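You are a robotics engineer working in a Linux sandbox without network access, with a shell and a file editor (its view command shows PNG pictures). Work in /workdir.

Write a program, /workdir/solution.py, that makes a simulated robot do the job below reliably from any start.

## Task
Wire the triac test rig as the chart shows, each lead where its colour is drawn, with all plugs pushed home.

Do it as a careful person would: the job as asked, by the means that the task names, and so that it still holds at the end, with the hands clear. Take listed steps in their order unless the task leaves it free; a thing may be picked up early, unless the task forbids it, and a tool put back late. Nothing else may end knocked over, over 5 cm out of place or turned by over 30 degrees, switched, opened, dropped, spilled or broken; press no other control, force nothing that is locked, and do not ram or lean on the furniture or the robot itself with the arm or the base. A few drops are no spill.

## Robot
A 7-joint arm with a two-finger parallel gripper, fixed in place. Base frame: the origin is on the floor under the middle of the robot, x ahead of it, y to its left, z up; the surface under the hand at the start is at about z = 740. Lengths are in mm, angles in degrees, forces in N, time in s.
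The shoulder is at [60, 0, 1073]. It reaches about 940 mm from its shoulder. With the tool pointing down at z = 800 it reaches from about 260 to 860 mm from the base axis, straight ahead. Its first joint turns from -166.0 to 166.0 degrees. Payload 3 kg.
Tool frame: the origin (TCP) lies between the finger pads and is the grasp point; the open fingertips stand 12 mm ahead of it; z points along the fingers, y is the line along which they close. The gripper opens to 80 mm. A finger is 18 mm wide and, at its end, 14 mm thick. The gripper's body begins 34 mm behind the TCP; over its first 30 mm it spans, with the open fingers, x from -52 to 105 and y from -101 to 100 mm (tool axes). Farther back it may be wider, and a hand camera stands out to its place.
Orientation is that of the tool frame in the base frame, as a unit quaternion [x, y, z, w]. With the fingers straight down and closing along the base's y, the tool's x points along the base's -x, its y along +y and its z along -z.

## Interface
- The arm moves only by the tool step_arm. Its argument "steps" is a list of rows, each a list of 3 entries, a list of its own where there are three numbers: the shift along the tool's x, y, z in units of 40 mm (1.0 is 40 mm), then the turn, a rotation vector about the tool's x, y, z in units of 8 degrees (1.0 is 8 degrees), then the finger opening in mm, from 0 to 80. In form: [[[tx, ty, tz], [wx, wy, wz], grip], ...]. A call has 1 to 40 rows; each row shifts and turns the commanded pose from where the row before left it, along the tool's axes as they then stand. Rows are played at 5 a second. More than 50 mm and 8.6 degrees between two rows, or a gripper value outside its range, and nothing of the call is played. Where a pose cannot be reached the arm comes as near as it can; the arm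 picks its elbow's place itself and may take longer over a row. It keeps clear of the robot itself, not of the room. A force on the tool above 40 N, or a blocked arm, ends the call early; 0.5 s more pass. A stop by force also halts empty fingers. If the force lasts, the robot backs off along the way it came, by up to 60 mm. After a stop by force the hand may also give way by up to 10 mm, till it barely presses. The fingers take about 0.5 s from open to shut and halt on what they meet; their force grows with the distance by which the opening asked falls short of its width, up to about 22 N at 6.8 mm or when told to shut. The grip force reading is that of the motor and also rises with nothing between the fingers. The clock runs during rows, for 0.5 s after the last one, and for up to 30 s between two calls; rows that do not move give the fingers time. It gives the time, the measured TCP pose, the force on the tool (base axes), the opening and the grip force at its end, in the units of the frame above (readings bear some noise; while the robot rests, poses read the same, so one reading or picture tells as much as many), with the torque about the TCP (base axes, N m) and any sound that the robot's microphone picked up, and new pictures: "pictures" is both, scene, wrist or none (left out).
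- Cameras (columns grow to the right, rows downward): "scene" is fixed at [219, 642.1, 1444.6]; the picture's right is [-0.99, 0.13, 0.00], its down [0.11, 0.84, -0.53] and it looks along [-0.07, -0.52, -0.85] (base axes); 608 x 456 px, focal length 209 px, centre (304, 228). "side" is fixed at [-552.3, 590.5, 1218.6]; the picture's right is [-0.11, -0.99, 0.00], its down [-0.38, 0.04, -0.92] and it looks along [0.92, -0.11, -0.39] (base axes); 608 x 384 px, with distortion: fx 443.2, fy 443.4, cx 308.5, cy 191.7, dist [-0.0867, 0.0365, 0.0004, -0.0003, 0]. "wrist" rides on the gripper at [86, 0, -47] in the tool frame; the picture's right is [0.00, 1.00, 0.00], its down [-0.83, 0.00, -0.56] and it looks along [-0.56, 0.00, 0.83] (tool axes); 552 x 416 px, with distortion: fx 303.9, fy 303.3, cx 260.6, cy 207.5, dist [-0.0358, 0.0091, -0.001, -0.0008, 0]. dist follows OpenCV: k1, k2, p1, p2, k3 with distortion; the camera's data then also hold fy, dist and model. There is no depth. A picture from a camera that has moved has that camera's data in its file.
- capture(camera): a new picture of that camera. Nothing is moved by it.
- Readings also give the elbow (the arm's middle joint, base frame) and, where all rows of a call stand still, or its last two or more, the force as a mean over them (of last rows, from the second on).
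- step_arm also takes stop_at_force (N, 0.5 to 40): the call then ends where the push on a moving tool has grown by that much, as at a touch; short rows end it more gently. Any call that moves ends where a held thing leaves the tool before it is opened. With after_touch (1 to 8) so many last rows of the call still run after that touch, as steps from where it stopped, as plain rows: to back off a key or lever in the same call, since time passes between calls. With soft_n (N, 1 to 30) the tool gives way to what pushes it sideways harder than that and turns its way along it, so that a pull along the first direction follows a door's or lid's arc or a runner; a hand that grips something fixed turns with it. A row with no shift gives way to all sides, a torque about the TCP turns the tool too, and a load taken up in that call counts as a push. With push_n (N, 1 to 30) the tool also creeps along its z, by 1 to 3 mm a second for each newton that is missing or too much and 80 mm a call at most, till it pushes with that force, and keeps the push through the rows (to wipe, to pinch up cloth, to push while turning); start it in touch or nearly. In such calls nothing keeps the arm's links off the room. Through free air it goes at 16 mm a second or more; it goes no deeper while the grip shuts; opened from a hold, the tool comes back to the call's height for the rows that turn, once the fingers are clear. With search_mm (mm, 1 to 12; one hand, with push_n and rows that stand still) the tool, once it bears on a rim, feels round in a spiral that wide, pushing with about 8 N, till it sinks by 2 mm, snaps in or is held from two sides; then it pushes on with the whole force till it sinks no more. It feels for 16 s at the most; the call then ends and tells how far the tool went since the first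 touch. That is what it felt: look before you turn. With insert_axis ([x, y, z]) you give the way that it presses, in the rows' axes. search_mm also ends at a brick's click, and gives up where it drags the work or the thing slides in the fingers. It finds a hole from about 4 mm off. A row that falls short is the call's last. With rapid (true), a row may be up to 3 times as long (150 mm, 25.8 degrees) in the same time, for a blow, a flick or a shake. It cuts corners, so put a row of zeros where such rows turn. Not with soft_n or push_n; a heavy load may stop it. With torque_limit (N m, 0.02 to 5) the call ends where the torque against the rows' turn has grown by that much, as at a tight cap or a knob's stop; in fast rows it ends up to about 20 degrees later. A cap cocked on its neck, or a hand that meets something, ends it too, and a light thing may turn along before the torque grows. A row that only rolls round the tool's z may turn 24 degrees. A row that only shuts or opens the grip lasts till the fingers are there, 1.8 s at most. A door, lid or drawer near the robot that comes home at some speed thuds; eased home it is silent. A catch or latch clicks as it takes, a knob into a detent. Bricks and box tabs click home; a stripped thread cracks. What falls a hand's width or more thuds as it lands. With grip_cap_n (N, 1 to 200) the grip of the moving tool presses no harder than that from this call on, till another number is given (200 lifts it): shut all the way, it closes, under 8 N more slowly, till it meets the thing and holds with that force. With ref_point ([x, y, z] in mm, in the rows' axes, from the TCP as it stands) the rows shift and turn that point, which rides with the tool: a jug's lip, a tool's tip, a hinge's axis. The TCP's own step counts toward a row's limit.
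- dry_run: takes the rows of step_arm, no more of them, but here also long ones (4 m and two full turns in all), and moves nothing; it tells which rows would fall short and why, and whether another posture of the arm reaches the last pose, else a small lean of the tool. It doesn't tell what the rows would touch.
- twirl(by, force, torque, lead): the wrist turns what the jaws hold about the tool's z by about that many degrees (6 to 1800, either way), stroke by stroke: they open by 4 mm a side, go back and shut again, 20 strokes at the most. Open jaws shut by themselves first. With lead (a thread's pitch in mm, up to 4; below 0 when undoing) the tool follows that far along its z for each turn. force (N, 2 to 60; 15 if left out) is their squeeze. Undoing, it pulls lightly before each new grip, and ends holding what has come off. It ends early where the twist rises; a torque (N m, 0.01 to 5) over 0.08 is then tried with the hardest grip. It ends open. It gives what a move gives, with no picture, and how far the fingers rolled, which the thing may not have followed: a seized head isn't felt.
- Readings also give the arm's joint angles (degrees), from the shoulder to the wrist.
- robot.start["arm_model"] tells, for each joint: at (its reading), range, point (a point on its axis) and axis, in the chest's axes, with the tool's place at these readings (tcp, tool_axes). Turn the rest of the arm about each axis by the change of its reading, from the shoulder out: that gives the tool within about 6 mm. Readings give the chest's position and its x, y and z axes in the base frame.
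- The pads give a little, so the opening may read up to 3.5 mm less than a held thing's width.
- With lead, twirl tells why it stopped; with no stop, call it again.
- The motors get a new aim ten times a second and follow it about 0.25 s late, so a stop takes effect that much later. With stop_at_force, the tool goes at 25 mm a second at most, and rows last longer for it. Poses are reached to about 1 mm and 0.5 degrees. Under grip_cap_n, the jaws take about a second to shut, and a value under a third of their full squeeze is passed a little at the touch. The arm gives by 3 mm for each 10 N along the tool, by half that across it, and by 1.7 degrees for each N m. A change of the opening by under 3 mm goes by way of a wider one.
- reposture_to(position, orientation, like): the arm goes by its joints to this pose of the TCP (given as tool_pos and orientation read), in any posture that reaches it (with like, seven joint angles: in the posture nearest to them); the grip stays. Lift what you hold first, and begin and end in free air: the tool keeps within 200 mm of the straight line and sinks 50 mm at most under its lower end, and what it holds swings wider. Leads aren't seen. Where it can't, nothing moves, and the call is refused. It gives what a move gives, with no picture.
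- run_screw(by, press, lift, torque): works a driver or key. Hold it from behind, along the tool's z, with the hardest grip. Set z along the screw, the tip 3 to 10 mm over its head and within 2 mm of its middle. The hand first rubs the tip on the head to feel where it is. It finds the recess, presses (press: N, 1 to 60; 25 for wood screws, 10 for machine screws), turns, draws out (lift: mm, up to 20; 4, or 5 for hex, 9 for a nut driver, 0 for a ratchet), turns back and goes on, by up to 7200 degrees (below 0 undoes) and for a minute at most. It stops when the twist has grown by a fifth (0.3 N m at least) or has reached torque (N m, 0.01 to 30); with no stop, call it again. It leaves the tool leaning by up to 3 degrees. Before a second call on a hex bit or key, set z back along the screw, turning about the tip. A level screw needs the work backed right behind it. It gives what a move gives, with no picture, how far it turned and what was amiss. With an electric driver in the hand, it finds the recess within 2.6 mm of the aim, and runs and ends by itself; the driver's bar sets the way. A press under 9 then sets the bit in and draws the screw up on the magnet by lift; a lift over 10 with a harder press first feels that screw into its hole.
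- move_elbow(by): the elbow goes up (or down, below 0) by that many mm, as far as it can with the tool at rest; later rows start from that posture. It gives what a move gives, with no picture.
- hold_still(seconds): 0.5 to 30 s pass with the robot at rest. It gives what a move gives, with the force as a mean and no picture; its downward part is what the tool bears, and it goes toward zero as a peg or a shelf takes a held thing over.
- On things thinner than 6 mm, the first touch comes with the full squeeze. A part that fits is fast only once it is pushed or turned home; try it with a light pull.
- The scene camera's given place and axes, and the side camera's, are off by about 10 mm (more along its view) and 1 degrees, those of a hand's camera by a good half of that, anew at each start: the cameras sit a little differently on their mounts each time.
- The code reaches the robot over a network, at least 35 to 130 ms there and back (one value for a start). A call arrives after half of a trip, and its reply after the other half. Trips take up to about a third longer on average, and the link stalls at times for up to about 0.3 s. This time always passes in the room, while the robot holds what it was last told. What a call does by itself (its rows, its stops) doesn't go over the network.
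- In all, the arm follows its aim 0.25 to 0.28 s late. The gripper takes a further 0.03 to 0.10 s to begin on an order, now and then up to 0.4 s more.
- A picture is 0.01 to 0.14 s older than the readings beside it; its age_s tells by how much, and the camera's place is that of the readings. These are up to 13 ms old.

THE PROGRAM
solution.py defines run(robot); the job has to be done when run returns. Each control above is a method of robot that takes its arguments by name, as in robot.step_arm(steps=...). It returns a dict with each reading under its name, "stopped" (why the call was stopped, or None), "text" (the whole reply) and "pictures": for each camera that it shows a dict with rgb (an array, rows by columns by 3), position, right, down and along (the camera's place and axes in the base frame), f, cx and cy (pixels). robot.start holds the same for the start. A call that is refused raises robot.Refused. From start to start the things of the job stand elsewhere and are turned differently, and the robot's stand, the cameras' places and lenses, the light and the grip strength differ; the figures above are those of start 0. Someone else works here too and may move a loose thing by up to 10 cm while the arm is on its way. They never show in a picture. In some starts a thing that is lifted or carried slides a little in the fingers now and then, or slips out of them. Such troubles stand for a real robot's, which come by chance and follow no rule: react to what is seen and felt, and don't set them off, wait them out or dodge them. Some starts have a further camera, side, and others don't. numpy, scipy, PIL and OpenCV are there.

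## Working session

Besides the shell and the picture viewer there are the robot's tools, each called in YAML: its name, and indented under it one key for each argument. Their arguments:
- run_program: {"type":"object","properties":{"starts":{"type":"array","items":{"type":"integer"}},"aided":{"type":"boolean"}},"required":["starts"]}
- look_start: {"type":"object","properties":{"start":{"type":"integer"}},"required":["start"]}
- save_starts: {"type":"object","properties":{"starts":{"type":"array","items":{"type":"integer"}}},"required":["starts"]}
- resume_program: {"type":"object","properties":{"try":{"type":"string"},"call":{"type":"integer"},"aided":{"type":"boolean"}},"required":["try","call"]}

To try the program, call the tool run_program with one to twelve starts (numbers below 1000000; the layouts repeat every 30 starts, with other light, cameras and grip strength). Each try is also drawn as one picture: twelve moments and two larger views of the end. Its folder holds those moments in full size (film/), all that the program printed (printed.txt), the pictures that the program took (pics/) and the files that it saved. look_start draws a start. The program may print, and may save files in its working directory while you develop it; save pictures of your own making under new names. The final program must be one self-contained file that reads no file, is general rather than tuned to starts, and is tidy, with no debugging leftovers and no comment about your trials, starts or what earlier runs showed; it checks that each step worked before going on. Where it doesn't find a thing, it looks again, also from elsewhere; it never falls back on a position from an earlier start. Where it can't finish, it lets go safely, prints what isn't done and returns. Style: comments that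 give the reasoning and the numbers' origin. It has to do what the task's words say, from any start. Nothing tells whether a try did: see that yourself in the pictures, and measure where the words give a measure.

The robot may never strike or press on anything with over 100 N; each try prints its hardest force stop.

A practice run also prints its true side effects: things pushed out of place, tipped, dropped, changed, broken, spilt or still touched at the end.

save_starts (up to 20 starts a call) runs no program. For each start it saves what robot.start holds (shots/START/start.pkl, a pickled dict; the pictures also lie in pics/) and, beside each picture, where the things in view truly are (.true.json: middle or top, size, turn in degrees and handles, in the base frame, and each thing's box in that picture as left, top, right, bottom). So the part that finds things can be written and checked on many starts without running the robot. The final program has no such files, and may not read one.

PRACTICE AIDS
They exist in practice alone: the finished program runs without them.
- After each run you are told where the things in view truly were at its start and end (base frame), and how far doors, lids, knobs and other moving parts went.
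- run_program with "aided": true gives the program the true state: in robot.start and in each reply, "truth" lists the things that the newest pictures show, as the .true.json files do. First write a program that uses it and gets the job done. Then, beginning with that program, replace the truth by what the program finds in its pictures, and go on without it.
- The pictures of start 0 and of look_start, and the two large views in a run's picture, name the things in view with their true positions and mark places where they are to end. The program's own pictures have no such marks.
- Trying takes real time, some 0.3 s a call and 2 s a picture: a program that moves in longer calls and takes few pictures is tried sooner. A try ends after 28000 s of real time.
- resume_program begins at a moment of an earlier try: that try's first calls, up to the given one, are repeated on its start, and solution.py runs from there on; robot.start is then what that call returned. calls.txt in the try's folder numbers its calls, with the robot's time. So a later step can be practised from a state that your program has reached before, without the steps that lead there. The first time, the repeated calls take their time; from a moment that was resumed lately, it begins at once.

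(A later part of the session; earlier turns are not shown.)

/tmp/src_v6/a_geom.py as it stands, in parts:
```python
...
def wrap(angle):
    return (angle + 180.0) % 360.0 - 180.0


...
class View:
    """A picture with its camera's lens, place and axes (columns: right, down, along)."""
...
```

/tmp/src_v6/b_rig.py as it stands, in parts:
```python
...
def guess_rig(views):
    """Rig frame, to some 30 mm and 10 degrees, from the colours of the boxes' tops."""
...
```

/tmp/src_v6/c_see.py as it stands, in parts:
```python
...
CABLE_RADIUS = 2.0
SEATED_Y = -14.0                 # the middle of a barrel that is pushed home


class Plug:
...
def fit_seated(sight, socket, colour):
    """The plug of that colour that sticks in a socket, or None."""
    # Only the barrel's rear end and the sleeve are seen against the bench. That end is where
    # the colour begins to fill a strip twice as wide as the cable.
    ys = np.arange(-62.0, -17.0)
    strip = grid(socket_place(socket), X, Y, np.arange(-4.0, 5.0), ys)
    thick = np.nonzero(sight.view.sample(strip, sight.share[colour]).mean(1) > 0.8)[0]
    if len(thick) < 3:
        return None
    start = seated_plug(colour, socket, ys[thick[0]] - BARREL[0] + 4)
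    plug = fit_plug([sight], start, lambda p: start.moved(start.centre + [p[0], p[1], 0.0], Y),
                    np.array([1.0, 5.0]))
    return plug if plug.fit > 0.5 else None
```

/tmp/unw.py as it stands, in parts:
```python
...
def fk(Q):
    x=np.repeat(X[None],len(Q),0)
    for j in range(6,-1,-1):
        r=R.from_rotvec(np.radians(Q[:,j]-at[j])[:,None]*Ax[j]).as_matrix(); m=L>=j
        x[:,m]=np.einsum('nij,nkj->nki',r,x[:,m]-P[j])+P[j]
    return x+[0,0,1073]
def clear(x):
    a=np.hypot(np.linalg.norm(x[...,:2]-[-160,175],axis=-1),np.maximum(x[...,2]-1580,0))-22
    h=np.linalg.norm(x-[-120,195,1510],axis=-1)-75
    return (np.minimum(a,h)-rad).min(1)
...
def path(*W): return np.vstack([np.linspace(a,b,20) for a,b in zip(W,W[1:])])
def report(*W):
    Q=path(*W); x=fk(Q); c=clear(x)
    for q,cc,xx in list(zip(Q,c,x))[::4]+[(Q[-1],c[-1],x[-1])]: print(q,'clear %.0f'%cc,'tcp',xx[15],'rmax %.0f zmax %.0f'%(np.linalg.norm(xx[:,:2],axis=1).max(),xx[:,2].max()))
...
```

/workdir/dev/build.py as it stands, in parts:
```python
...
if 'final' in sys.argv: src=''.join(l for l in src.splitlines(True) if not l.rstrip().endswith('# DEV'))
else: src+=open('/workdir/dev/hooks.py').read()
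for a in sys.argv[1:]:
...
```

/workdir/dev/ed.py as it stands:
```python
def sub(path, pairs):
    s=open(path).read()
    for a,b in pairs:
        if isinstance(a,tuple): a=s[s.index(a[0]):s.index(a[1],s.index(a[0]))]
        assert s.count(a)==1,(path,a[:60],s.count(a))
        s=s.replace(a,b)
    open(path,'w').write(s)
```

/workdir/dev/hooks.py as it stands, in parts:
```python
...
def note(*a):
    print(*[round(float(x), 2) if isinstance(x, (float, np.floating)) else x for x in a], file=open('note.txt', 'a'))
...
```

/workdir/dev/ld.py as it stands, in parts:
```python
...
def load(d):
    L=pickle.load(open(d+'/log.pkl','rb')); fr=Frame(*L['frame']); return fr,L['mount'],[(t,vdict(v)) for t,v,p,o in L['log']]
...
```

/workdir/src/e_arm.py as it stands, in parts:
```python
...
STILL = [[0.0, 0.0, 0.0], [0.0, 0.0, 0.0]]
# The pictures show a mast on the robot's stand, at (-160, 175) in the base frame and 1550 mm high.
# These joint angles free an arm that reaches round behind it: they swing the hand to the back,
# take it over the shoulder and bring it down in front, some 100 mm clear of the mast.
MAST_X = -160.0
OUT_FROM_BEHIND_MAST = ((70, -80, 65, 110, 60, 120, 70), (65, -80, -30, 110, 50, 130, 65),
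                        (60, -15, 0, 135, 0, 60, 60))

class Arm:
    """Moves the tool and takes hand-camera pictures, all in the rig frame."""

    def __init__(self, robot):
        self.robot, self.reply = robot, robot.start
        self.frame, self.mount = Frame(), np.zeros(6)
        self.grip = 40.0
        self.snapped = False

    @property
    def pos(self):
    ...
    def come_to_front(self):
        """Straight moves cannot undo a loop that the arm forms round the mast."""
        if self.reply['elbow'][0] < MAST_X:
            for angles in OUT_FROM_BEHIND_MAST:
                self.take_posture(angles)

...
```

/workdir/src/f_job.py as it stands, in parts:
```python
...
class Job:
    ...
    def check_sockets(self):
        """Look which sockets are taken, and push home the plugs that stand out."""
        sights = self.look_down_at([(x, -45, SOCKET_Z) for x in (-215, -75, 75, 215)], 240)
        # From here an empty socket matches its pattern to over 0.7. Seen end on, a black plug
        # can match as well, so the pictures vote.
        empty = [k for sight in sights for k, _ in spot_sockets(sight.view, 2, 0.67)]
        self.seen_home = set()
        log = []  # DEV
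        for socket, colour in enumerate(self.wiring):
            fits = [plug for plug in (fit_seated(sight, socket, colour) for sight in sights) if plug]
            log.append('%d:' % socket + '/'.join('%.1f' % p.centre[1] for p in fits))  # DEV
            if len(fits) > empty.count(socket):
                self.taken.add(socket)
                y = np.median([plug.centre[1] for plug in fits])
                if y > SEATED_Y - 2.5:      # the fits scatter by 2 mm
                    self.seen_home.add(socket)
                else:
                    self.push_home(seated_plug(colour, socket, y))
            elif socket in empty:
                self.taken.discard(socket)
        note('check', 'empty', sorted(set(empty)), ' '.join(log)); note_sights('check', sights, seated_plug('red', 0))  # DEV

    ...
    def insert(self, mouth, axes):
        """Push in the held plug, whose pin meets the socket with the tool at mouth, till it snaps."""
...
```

run_program:
  starts: [153,14]
  aided: true

```text
start 153: the program ran to its end; ended at 49 s after 25 calls; force stops 0; side effects: none; picture: runs/032_start153/film.png
truly, at the start (base frame, mm): red lead middle [117.0, 526.0, 744.0]; red plug middle [148.0, 633.0, 746.0], turned -29.0 degrees; red plug middle [187.0, 604.0, 746.0], turned -30.0 degrees; yellow lead middle [193.0, 390.0, 743.0]; yellow plug middle [266.0, 470.0, 746.0], turned -55.0 degrees; yellow plug middle [293.0, 430.0, 746.0], turned -55.0 degrees; blue lead middle [-106.0, 594.0, 742.0]; blue plug middle [-4.0, 631.0, 746.0], turned -83.0 degrees; blue plug middle [2.0, 584.0, 746.0], turned -83.0 degrees; black lead middle [301.0, 317.0, 743.0]; black plug middle [337.0, 417.0, 746.0], turned -30.0 degrees; black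 plug middle [379.0, 393.0, 746.0], turned -30.0 degrees; white lead middle [135.0, 451.0, 744.0]; white plug middle [189.0, 545.0, 746.0], turned -42.0 degrees; white plug middle [224.0, 512.0, 746.0], turned -44.0 degrees; orange lead middle [328.0, 195.0, 743.0]
truly, at the end (base frame, mm): red lead middle [117.0, 526.0, 744.0]; red plug middle [148.0, 633.0, 746.0], turned -29.0 degrees; red plug middle [187.0, 604.0, 746.0], turned -30.0 degrees; yellow lead middle [193.0, 390.0, 743.0]; yellow plug middle [266.0, 470.0, 746.0], turned -55.0 degrees; yellow plug middle [293.0, 430.0, 746.0], turned -55.0 degrees; blue lead middle [-106.0, 594.0, 742.0]; blue plug middle [-4.0, 631.0, 746.0], turned -83.0 degrees; blue plug middle [2.0, 584.0, 746.0], turned -83.0 degrees; black lead middle [301.0, 317.0, 743.0]; black plug middle [337.0, 417.0, 746.0], turned -30.0 degrees; black plug middle [379.0, 393.0, 746.0], turned -30.0 degrees; white lead middle [135.0, 451.0, 744.0]; white plug middle [189.0, 545.0, 746.0], turned -42.0 degrees; white plug middle [224.0, 512.0, 746.0], turned -44.0 degrees; orange lead middle [328.0, 195.0, 743.0]
posture (70, -80, 65, 110, 60, 120, 70) [ 70.2 -79.7  65.1 110.1  59.9 119.6  70.2] [-420.6, -0.0, 1099.2] 3.1 None
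posture (65, -80, -30, 110, 50, 130, 65) [ 36.8 -60.9 -37.7 105.5  60.9 153.6  45.9] [59.0, -91.3, 1490.5] 6.9 None
posture (60, -15, 0, 135, 0, 60, 60) [ 61.2 -15.   -1.2 135.   -0.5  60.1  60.4] [290.1, 398.1, 1072.2] 10.8 None
rig [301.2 561.6 740.6] -45.01 [-6.4 -1.8 -7.  -0.2  0.1  0.1] 0.11 9
chart yrrkybbkwoow
survey t=49 blu(-268,-171,-38) blu(-231,-200,-38) red(-157,-63,17) red(-109,-55,15) whi(-67,-96,3) whi(-18,-94,-0) yel(40,-95,-10) yel(87,-103,-11) bla(130,-83,15) bla(176,-70,15) ora(208,-165,31) ora(250,-142,29) taken 0
    [pic 01 survey]

start 14: the program ran to its end; ended at 45 s after 25 calls; force stops 0; side effects: none; picture: runs/032_start14/film.png
truly, at the start (base frame, mm): red lead middle [89.0, 550.0, 743.0]; red plug middle [131.0, 647.0, 746.0], turned -33.0 degrees; red plug middle [169.0, 625.0, 746.0], turned -36.0 degrees; yellow lead middle [269.0, 440.0, 743.0]; yellow plug middle [319.0, 537.0, 746.0], turned -39.0 degrees; yellow plug middle [355.0, 505.0, 746.0], turned -44.0 degrees; blue lead middle [55.0, 569.0, 745.0]; blue plug middle [32.0, 678.0, 746.0], turned -3.0 degrees; blue plug middle [81.0, 671.0, 746.0], turned 2.0 degrees; black lead middle [292.0, 364.0, 743.0]; black plug middle [356.0, 444.0, 746.0], turned -50.0 degrees; black plug middle [392.0, 414.0, 746.0], turned -57.0 degrees; white lead middle [138.0, 432.0, 743.0]; white plug middle [179.0, 532.0, 746.0], turned -36.0 degrees; white plug middle [218.0, 504.0, 746.0], turned -36.0 degrees; orange lead middle [354.0, 277.0, 743.0]
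truly, at the end (base frame, mm): red lead middle [89.0, 550.0, 743.0]; red plug middle [131.0, 647.0, 746.0], turned -33.0 degrees; red plug middle [169.0, 625.0, 746.0], turned -36.0 degrees; yellow lead middle [269.0, 440.0, 743.0]; yellow plug middle [319.0, 537.0, 746.0], turned -39.0 degrees; yellow plug middle [355.0, 505.0, 746.0], turned -44.0 degrees; blue lead middle [55.0, 569.0, 745.0]; blue plug middle [32.0, 678.0, 746.0], turned -3.0 degrees; blue plug middle [81.0, 671.0, 746.0], turned 2.0 degrees; black lead middle [292.0, 364.0, 743.0]; black plug middle [356.0, 444.0, 746.0], turned -50.0 degrees; black plug middle [392.0, 414.0, 746.0], turned -57.0 degrees; white lead middle [138.0, 432.0, 743.0]; white plug middle [179.0, 532.0, 746.0], turned -36.0 degrees; white plug middle [218.0, 504.0, 746.0], turned -36.0 degrees; orange lead middle [354.0, 277.0, 743.0]
posture (70, -80, 65, 110, 60, 120, 70) [ 70.3 -79.5  65.3 109.9  59.5 119.6  70.2] [-420.1, -1.0, 1099.1] 2.3 None
posture (65, -80, -30, 110, 50, 130, 65) [ 37.1 -60.8 -37.9 105.5  60.8 153.7  45.8] [59.9, -92.1, 1490.1] 6.0 None
posture (60, -15, 0, 135, 0, 60, 60) [ 60.5 -14.9  -0.6 134.9   0.   60.2  59.9] [289.8, 398.0, 1071.8] 9.0 None
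rig [335.  596.6 741.5] -44.95 [-0.2  1.8 -2.7  0.5 -0.3 -0.6] 0.16 9
chart yrrkybbkwoow
survey t=45 blu(-268,-161,42) blu(-229,-132,46) red(-179,-114,11) red(-137,-103,9) whi(-63,-161,9) whi(-17,-153,10) yel(31,-59,6) yel(79,-56,1) bla(122,-100,-5) bla(167,-96,-12) ora(234,-111,-11) ora(281,-120,-11) taken 0
    [pic 01 survey]
```

```bash
cd /workdir; python - <<'EOF'
import sys; sys.path.insert(0,'/tmp')
from unw import *
report(S,np.array((70, -80, 65, 110, 60, 120, 70.)),np.array((37, -61, -38, 105, 61, 154, 46.)),G)
EOF
ls runs/032_start153/film
```

```text
[ 16. -68.  67. 116.  60. 100.  73.] clear 7 tcp [-173.  453. 1117.] rmax 561 zmax 1324
[ 28. -71.  67. 114.  60. 104.  72.] clear 44 tcp [-266.  383. 1114.] rmax 545 zmax 1324
[ 39. -73.  66. 113.  60. 108.  72.] clear 90 tcp [-340.  295. 1111.] rmax 531 zmax 1323
[ 50. -76.  66. 112.  60. 113.  71.] clear 133 tcp [-391.  193. 1107.] rmax 519 zmax 1321
[ 62. -78.  65. 111.  60. 117.  70.] clear 189 tcp [-418.   84. 1103.] rmax 509 zmax 1318
[ 70. -80.  65. 110.  60. 120.  70.] clear 189 tcp [-420.   -0. 1099.] rmax 504 zmax 1315
[ 63. -76.  43. 109.  60. 127.  65.] clear 143 tcp [-363.   55. 1264.] rmax 438 zmax 1472
[ 56. -72.  22. 108.  60. 134.  60.] clear 11 tcp [-253.   78. 1393.] rmax 317 zmax 1577
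[ 49. -68.  -0. 107.  61. 141.  55.] clear -4 tcp [-121.   54. 1475.] rmax 291 zmax 1619
[ 42. -64. -22. 106.  61. 149.  50.] clear 114 tcp [  -2.  -18. 1502.] rmax 280 zmax 1597
[ 37. -61. -38. 105.  61. 154.  46.] clear 188 tcp [  57.  -95. 1491.] rmax 330 zmax 1584
[ 42. -51. -30. 111.  48. 134.  49.] clear 189 tcp [ 171.   50. 1462.] rmax 293 zmax 1549
[ 47. -42. -22. 118.  35. 114.  52.] clear 189 tcp [ 252.  176. 1372.] rmax 377 zmax 1515
[ 52. -32. -14. 124.  22.  95.  55.] clear 179 tcp [ 297.  272. 1259.] rmax 477 zmax 1465
[ 56. -22.  -6. 130.  10.  75.  58.] clear 145 tcp [ 308.  347. 1148.] rmax 536 zmax 1475
[ 60. -15.   0. 135.   0.  60.  60.] clear 119 tcp [ 290.  398. 1072.] rmax 559 zmax 1471
00_0s.png
01_7s.png
02_7s.png
03_14s.png
04_25s.png
05_32s.png
06_32s.png
07_38s.png
08_43s.png
09_49s.png
10_49s.png
11_49s.png
```

View /workdir/runs/032_start153/film.png

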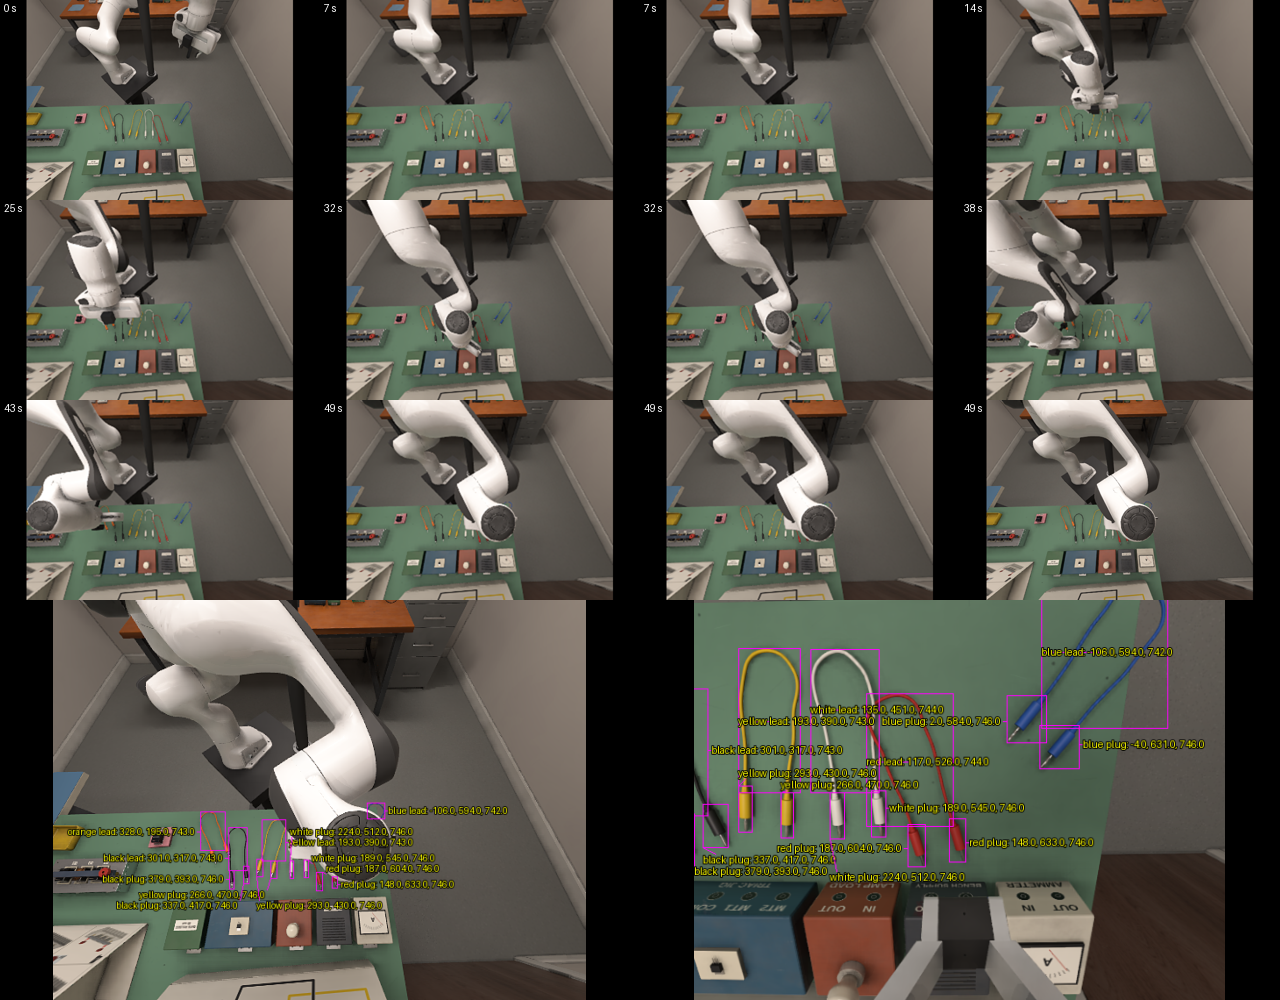

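```bash
cd /workdir; python - <<'EOF'
import sys; sys.path.insert(0,'/tmp')
from unw import *
W=np.array(((75, -80, 65, 110, 60, 120, 70), (85, -80, 15, 110, 55, 130, 65), (60, -65, -35, 110, 50, 130, 60)),float)
Q=path(S,*W,G); x=fk(Q); print(clear(x)[::3], np.linalg.norm(x[...,:2],axis=-1).max(), x[...,2].max(), x[19::20,15])
EOF
python - <<'EOF'
import sys; sys.path.insert(0, '/workdir/dev')
from ed import sub
sub('/workdir/src/e_arm.py', [(('OUT_FROM_BEHIND_MAST = ', '\n\nclass Arm'), '''OUT_FROM_BEHIND_MAST = ((75, -80, 65, 110, 60, 120, 70), (85, -80, 15, 110, 55, 130, 65),
                        (60, -65, -35, 110, 50, 130, 60), (60, -15, 0, 135, 0, 60, 60))
''')])
EOF
cat > /tmp/exp3.py <<'EOF'

def run(robot):
    job = Job(robot)
    job.arm.come_to_front()
    print(open('note.txt').read()[:900])
EOF
python dev/build.py /tmp/exp3.py
```

```text
[  7.  34.  70. 109. 146. 189. 189. 189. 189. 189. 189. 186. 168. 161. 135.  90.  75.  88. 119. 165. 189. 189. 189. 189. 177. 148. 127.] 561.0884042771326 1596.726570813237 [[-418.  -42. 1099.]
 [-214.  -89. 1407.]
 [ 136.  -15. 1493.]
 [ 290.  398. 1072.]]
1682 lines
```

run_program:
  starts: [153,14]
  aided: true

```text
start 153: the program ran to its end; ended at 12 s after 4 calls; force stops 0; side effects: none; picture: runs/033_start153/film.png
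truly, at the start (base frame, mm): red lead middle [117.0, 526.0, 744.0]; red plug middle [148.0, 633.0, 746.0], turned -29.0 degrees; red plug middle [187.0, 604.0, 746.0], turned -30.0 degrees; yellow lead middle [193.0, 390.0, 743.0]; yellow plug middle [266.0, 470.0, 746.0], turned -55.0 degrees; yellow plug middle [293.0, 430.0, 746.0], turned -55.0 degrees; blue lead middle [-106.0, 594.0, 742.0]; blue plug middle [-4.0, 631.0, 746.0], turned -83.0 degrees; blue plug middle [2.0, 584.0, 746.0], turned -83.0 degrees; black lead middle [301.0, 317.0, 743.0]; black plug middle [337.0, 417.0, 746.0], turned -30.0 degrees; black plug middle [379.0, 393.0, 746.0], turned -30.0 degrees; white lead middle [135.0, 451.0, 744.0]; white plug middle [189.0, 545.0, 746.0], turned -42.0 degrees; white plug middle [224.0, 512.0, 746.0], turned -44.0 degrees; orange lead middle [328.0, 195.0, 743.0]
truly, at the end (base frame, mm): red lead middle [117.0, 526.0, 744.0]; red plug middle [148.0, 633.0, 746.0], turned -29.0 degrees; red plug middle [187.0, 604.0, 746.0], turned -30.0 degrees; yellow lead middle [193.0, 390.0, 743.0]; yellow plug middle [266.0, 470.0, 746.0], turned -55.0 degrees; yellow plug middle [293.0, 430.0, 746.0], turned -55.0 degrees; blue lead middle [-106.0, 594.0, 742.0]; blue plug middle [-4.0, 631.0, 746.0], turned -83.0 degrees; blue plug middle [2.0, 584.0, 746.0], turned -83.0 degrees; black lead middle [301.0, 317.0, 743.0]; black plug middle [337.0, 417.0, 746.0], turned -30.0 degrees; black plug middle [379.0, 393.0, 746.0], turned -30.0 degrees; white lead middle [135.0, 451.0, 744.0]; white plug middle [189.0, 545.0, 746.0], turned -42.0 degrees; white plug middle [224.0, 512.0, 746.0], turned -44.0 degrees; orange lead middle [328.0, 195.0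, 743.0]
posture (75, -80, 65, 110, 60, 120, 70) [ 75.9 -77.8  66.1 110.1  58.6 118.3  71.2] [-418.6, -41.8, 1098.7] 3.2 None
posture (85, -80, 15, 110, 55, 130, 65) [ 86.2 -79.6  15.5 110.1  54.4 129.   65.6] [-214.6, -87.8, 1407.4] 5.7 None
posture (60, -65, -35, 110, 50, 130, 60) [ 34.7 -49.  -34.7 106.4  59.4 149.2  44.7] [134.9, -13.9, 1493.7] 8.7 None
posture (60, -15, 0, 135, 0, 60, 60) [ 60.8 -14.9  -0.7 134.9  -0.2  60.1  60.3] [289.3, 398.3, 1071.9] 11.7 None

start 14: the program ran to its end; ended at 10 s after 4 calls; force stops 0; side effects: none; picture: runs/033_start14/film.png
truly, at the start (base frame, mm): red lead middle [89.0, 550.0, 743.0]; red plug middle [131.0, 647.0, 746.0], turned -33.0 degrees; red plug middle [169.0, 625.0, 746.0], turned -36.0 degrees; yellow lead middle [269.0, 440.0, 743.0]; yellow plug middle [319.0, 537.0, 746.0], turned -39.0 degrees; yellow plug middle [355.0, 505.0, 746.0], turned -44.0 degrees; blue lead middle [55.0, 569.0, 745.0]; blue plug middle [32.0, 678.0, 746.0], turned -3.0 degrees; blue plug middle [81.0, 671.0, 746.0], turned 2.0 degrees; black lead middle [292.0, 364.0, 743.0]; black plug middle [356.0, 444.0, 746.0], turned -50.0 degrees; black plug middle [392.0, 414.0, 746.0], turned -57.0 degrees; white lead middle [138.0, 432.0, 743.0]; white plug middle [179.0, 532.0, 746.0], turned -36.0 degrees; white plug middle [218.0, 504.0, 746.0], turned -36.0 degrees; orange lead middle [354.0, 277.0, 743.0]
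truly, at the end (base frame, mm): red lead middle [89.0, 550.0, 743.0]; red plug middle [131.0, 647.0, 746.0], turned -33.0 degrees; red plug middle [169.0, 625.0, 746.0], turned -36.0 degrees; yellow lead middle [269.0, 440.0, 743.0]; yellow plug middle [319.0, 537.0, 746.0], turned -39.0 degrees; yellow plug middle [355.0, 505.0, 746.0], turned -44.0 degrees; blue lead middle [55.0, 569.0, 745.0]; blue plug middle [32.0, 678.0, 746.0], turned -3.0 degrees; blue plug middle [81.0, 671.0, 746.0], turned 2.0 degrees; black lead middle [292.0, 364.0, 743.0]; black plug middle [356.0, 444.0, 746.0], turned -50.0 degrees; black plug middle [392.0, 414.0, 746.0], turned -57.0 degrees; white lead middle [138.0, 432.0, 743.0]; white plug middle [179.0, 532.0, 746.0], turned -36.0 degrees; white plug middle [218.0, 504.0, 746.0], turned -36.0 degrees; orange lead middle [354.0, 277.0, 743.0]
posture (75, -80, 65, 110, 60, 120, 70) [ 76.  -78.   66.  110.2  58.7 118.6  70.9] [-417.8, -42.8, 1099.0] 2.6 None
posture (85, -80, 15, 110, 55, 130, 65) [ 86.8 -79.5  15.5 110.1  54.1 128.9  65.8] [-213.5, -89.0, 1407.5] 4.8 None
posture (60, -65, -35, 110, 50, 130, 60) [ 34.3 -48.8 -35.  106.4  59.4 149.4  44.6] [136.3, -15.2, 1493.2] 7.1 None
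posture (60, -15, 0, 135, 0, 60, 60) [ 61.4 -15.   -1.3 135.   -0.4  60.2  60.4] [289.8, 397.4, 1072.0] 9.9 None
```

```bash
cd /workdir; python - <<'EOF'
import sys; sys.path.insert(0,'/tmp')
from unw import *
W=np.array(((75, -80, 65, 110, 60, 120, 70), (85, -80, 15, 110, 55, 130, 65), (34.5, -49, -35, 106, 59, 149, 45)),float)
Q=path(S,*W,G); x=fk(Q); print(clear(x)[::2])
EOF
cat runs/025_start1[345]*/note.txt | grep '^check empty \[\]' | python -c "
import sys,numpy as np
np.set_printoptions(precision=1,suppress=True,linewidth=200)
R=[]
for l in sys.stdin:
    t=l.split()[3:]
    try: R.append([np.median([float(v) for v in x.split(':')[1].split('/')]) for x in t])
    except: print('odd',l)
R=np.array(R); print(R); print(R.mean(0)); print(R.std(0)); print([np.round(R[:,a]-R[:,b],1) for a,b in ((0,4),(1,2),(3,7),(5,6),(8,11),(9,10))])
"; cat runs/025_*/note.txt | grep -c ease; cat runs/025_*/note.txt | grep -c picked; cat runs/025_*/note.txt | grep '  pushed.*True' | sed 's/[][]/ /g' | awk '{print $3, $7}' > /tmp/p.txt; python -c "
import numpy as np
d=np.loadtxt('/tmp/p.txt'); print(len(d))
print(np.histogram(d[:,0],bins=np.arange(-5,9.1,1)))
print(np.histogram(d[:,1],bins=np.arange(-20,9,2)))"
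```

```text
[  7.  22.  48.  70.  98. 120. 146. 176. 189. 189. 189. 189. 189. 189. 189. 189. 189. 179. 168. 163. 161. 119.  76.  43.  35.  53.  74. 107. 144. 183. 179. 184. 188. 189. 189. 185. 171. 156. 141.
 127.]
[[-15.1 -14.6 -14.4 -13.7 -14.7 -13.9 -14.1 -12.9 -14.3 -14.2 -14.3 -13.8]
 [-14.9 -14.2 -14.1 -13.2 -14.7 -13.9 -13.8 -12.2 -14.6 -14.6 -14.4 -14.2]
 [-15.1 -14.6 -14.6 -13.1 -14.7 -14.5 -14.6 -12.8 -14.1 -14.2 -14.3 -13.5]
 [-15.1 -14.4 -14.2 -13.1 -14.8 -14.2 -14.3 -12.3 -14.1 -14.2 -13.9 -13.8]
 [-14.9 -13.9 -13.9 -13.6 -14.5 -13.7 -14.  -12.5 -13.9 -14.1 -14.2 -13.6]
 [-13.9 -13.4 -13.5 -12.3 -14.1 -13.8 -13.7 -12.3 -14.1 -14.1 -13.9 -13.9]
 [-14.9 -14.4 -14.2 -13.9 -14.9 -14.1 -14.1 -13.  -14.7 -14.6 -14.7 -14.1]
 [-15.1 -14.3 -14.2 -13.9 -14.8 -14.3 -14.3 -13.3 -14.1 -14.3 -14.2 -13.8]
 [-14.4 -13.8 -13.8 -12.9 -14.8 -13.6 -14.  -12.5 -14.3 -14.4 -14.7 -13.9]
 [-15.1 -14.2 -14.  -12.8 -14.6 -13.8 -13.8 -12.7 -13.7 -13.6 -14.  -13.3]
 [-14.4 -13.8 -13.9 -13.  -14.2 -13.8 -13.9 -12.3 -14.3 -14.2 -14.4 -14. ]]
[-14.8 -14.2 -14.1 -13.2 -14.6 -14.  -14.1 -12.6 -14.2 -14.2 -14.3 -13.8]
[0.4 0.3 0.3 0.5 0.2 0.3 0.3 0.3 0.3 0.3 0.2 0.3]
[array([-0.4, -0.2, -0.4, -0.3, -0.4,  0.2, -0. , -0.3,  0.4, -0.5, -0.2]), array([-0.1, -0. ,  0. , -0.1,  0. ,  0.1, -0.1, -0.1,  0. , -0.2,  0.1]), array([-0.8, -1. , -0.3, -0.8, -1.1,  0. , -0.9, -0.6, -0.4, -0.1, -0.7]), array([ 0.2, -0.1,  0.1,  0.1,  0.3, -0.1,  0. ,  0. ,  0.4,  0. ,  0.1]), array([-0.5, -0.4, -0.6, -0.3, -0.3, -0.2, -0.6, -0.3, -0.4, -0.4, -0.3]), array([ 0.1, -0.2,  0.1, -0.2,  0. , -0.1,  0.1, -0.1,  0.3,  0.4,  0.1])]
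5
154
138
(array([ 1,  1,  2, 19, 61, 49,  4,  1,  0,  0,  0,  0,  0,  0]), array([-5., -4., -3., -2., -1.,  0.,  1.,  2.,  3.,  4.,  5.,  6.,  7.,
        8.,  9.]))
(array([ 0,  0,  4, 49, 76,  9,  0,  0,  0,  0,  0,  0,  0,  0]), array([-20, -18, -16, -14, -12, -10,  -8,  -6,  -4,  -2,   0,   2,   4,
         6,   8]))
```

```bash
cd /workdir; cat > /tmp/e5.py <<'EOF'
import sys; sys.path.insert(0, '/workdir/dev')
from ed import sub
sub('src/e_arm.py', [
(('# The pictures show a mast', 'MAST_X ='), '''# The pictures show a mast on the robot's stand, at (-160, 175) in the base frame and 1550 mm high.
# These joint angles free an arm that reaches round behind it: they swing the hand to the back,
# take it over the shoulder on the right of the mast, and bring it down in front.
'''),
])
sub('src/c_see.py', [
('''    return plug if plug.fit > 0.5 else None
''', '''    plug.centre[1] += OUTLINE_GROWTH.get(colour, 0.0)
    return plug if plug.fit > 0.5 else None
'''),
('''SEATED_Y = -14.0                 # the middle of a barrel that is pushed home
''', '''SEATED_Y = -14.0                 # the middle of a barrel that is pushed home
OUTLINE_GROWTH = {'yellow': 0.7, 'black': -1.1}     # by blur, as measured on plugs that are home
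'''),
])
sub('src/f_job.py', [
('''if y > SEATED_Y - 2.5:      # the fits scatter by 2 mm''', '''if y > SEATED_Y - 1.7:      # four times the scatter of these fits'''),
])
EOF
python /tmp/e5.py; python dev/build.py; python dev/chk.py; cat > /tmp/post2.py <<'EOF'
import sys; sys.path.insert(0,'/workdir/dev')
from ld import *
import glob,re
rig={}
for d in glob.glob('/workdir/runs/0[12]*_start*/note.txt'):
    for l in open(d):
        if l.startswith('rig'):
            v=[float(x) for x in re.findall(r'-?\d+\.?\d*',l)]; rig[int(d.split('start')[1].split('/')[0])%30]=v[:4]; break
rows=[]
for s in list(range(300,400)):
    st=pickle.load(open(f'/workdir/shots/{s}/start.pkl','rb'))
    f=guess_rig([View(p) for k,p in st['pictures'].items() if k!='side']); r=rig.get(s%30)
    rows.append((round(np.linalg.norm(f.origin[:2]-r[:2])), round(wrap(f.turn-r[3])),s))
print(sorted(rows)[-12:])
EOF
python /tmp/post2.py
```

```text
1678 lines
undefined set()
attrs {'min', 'shape', 'argmin', '__dict__'}
unused {'run', 'time'}
[(36, -3, 394), (37, -3, 362), (38, -6, 330), (39, -6, 307), (40, -6, 399), (41, -15, 310), (42, -9, 315), (46, -9, 396), (50, -12, 388), (51, 0, 319), (57, -9, 323), (66, 3, 383)]
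```

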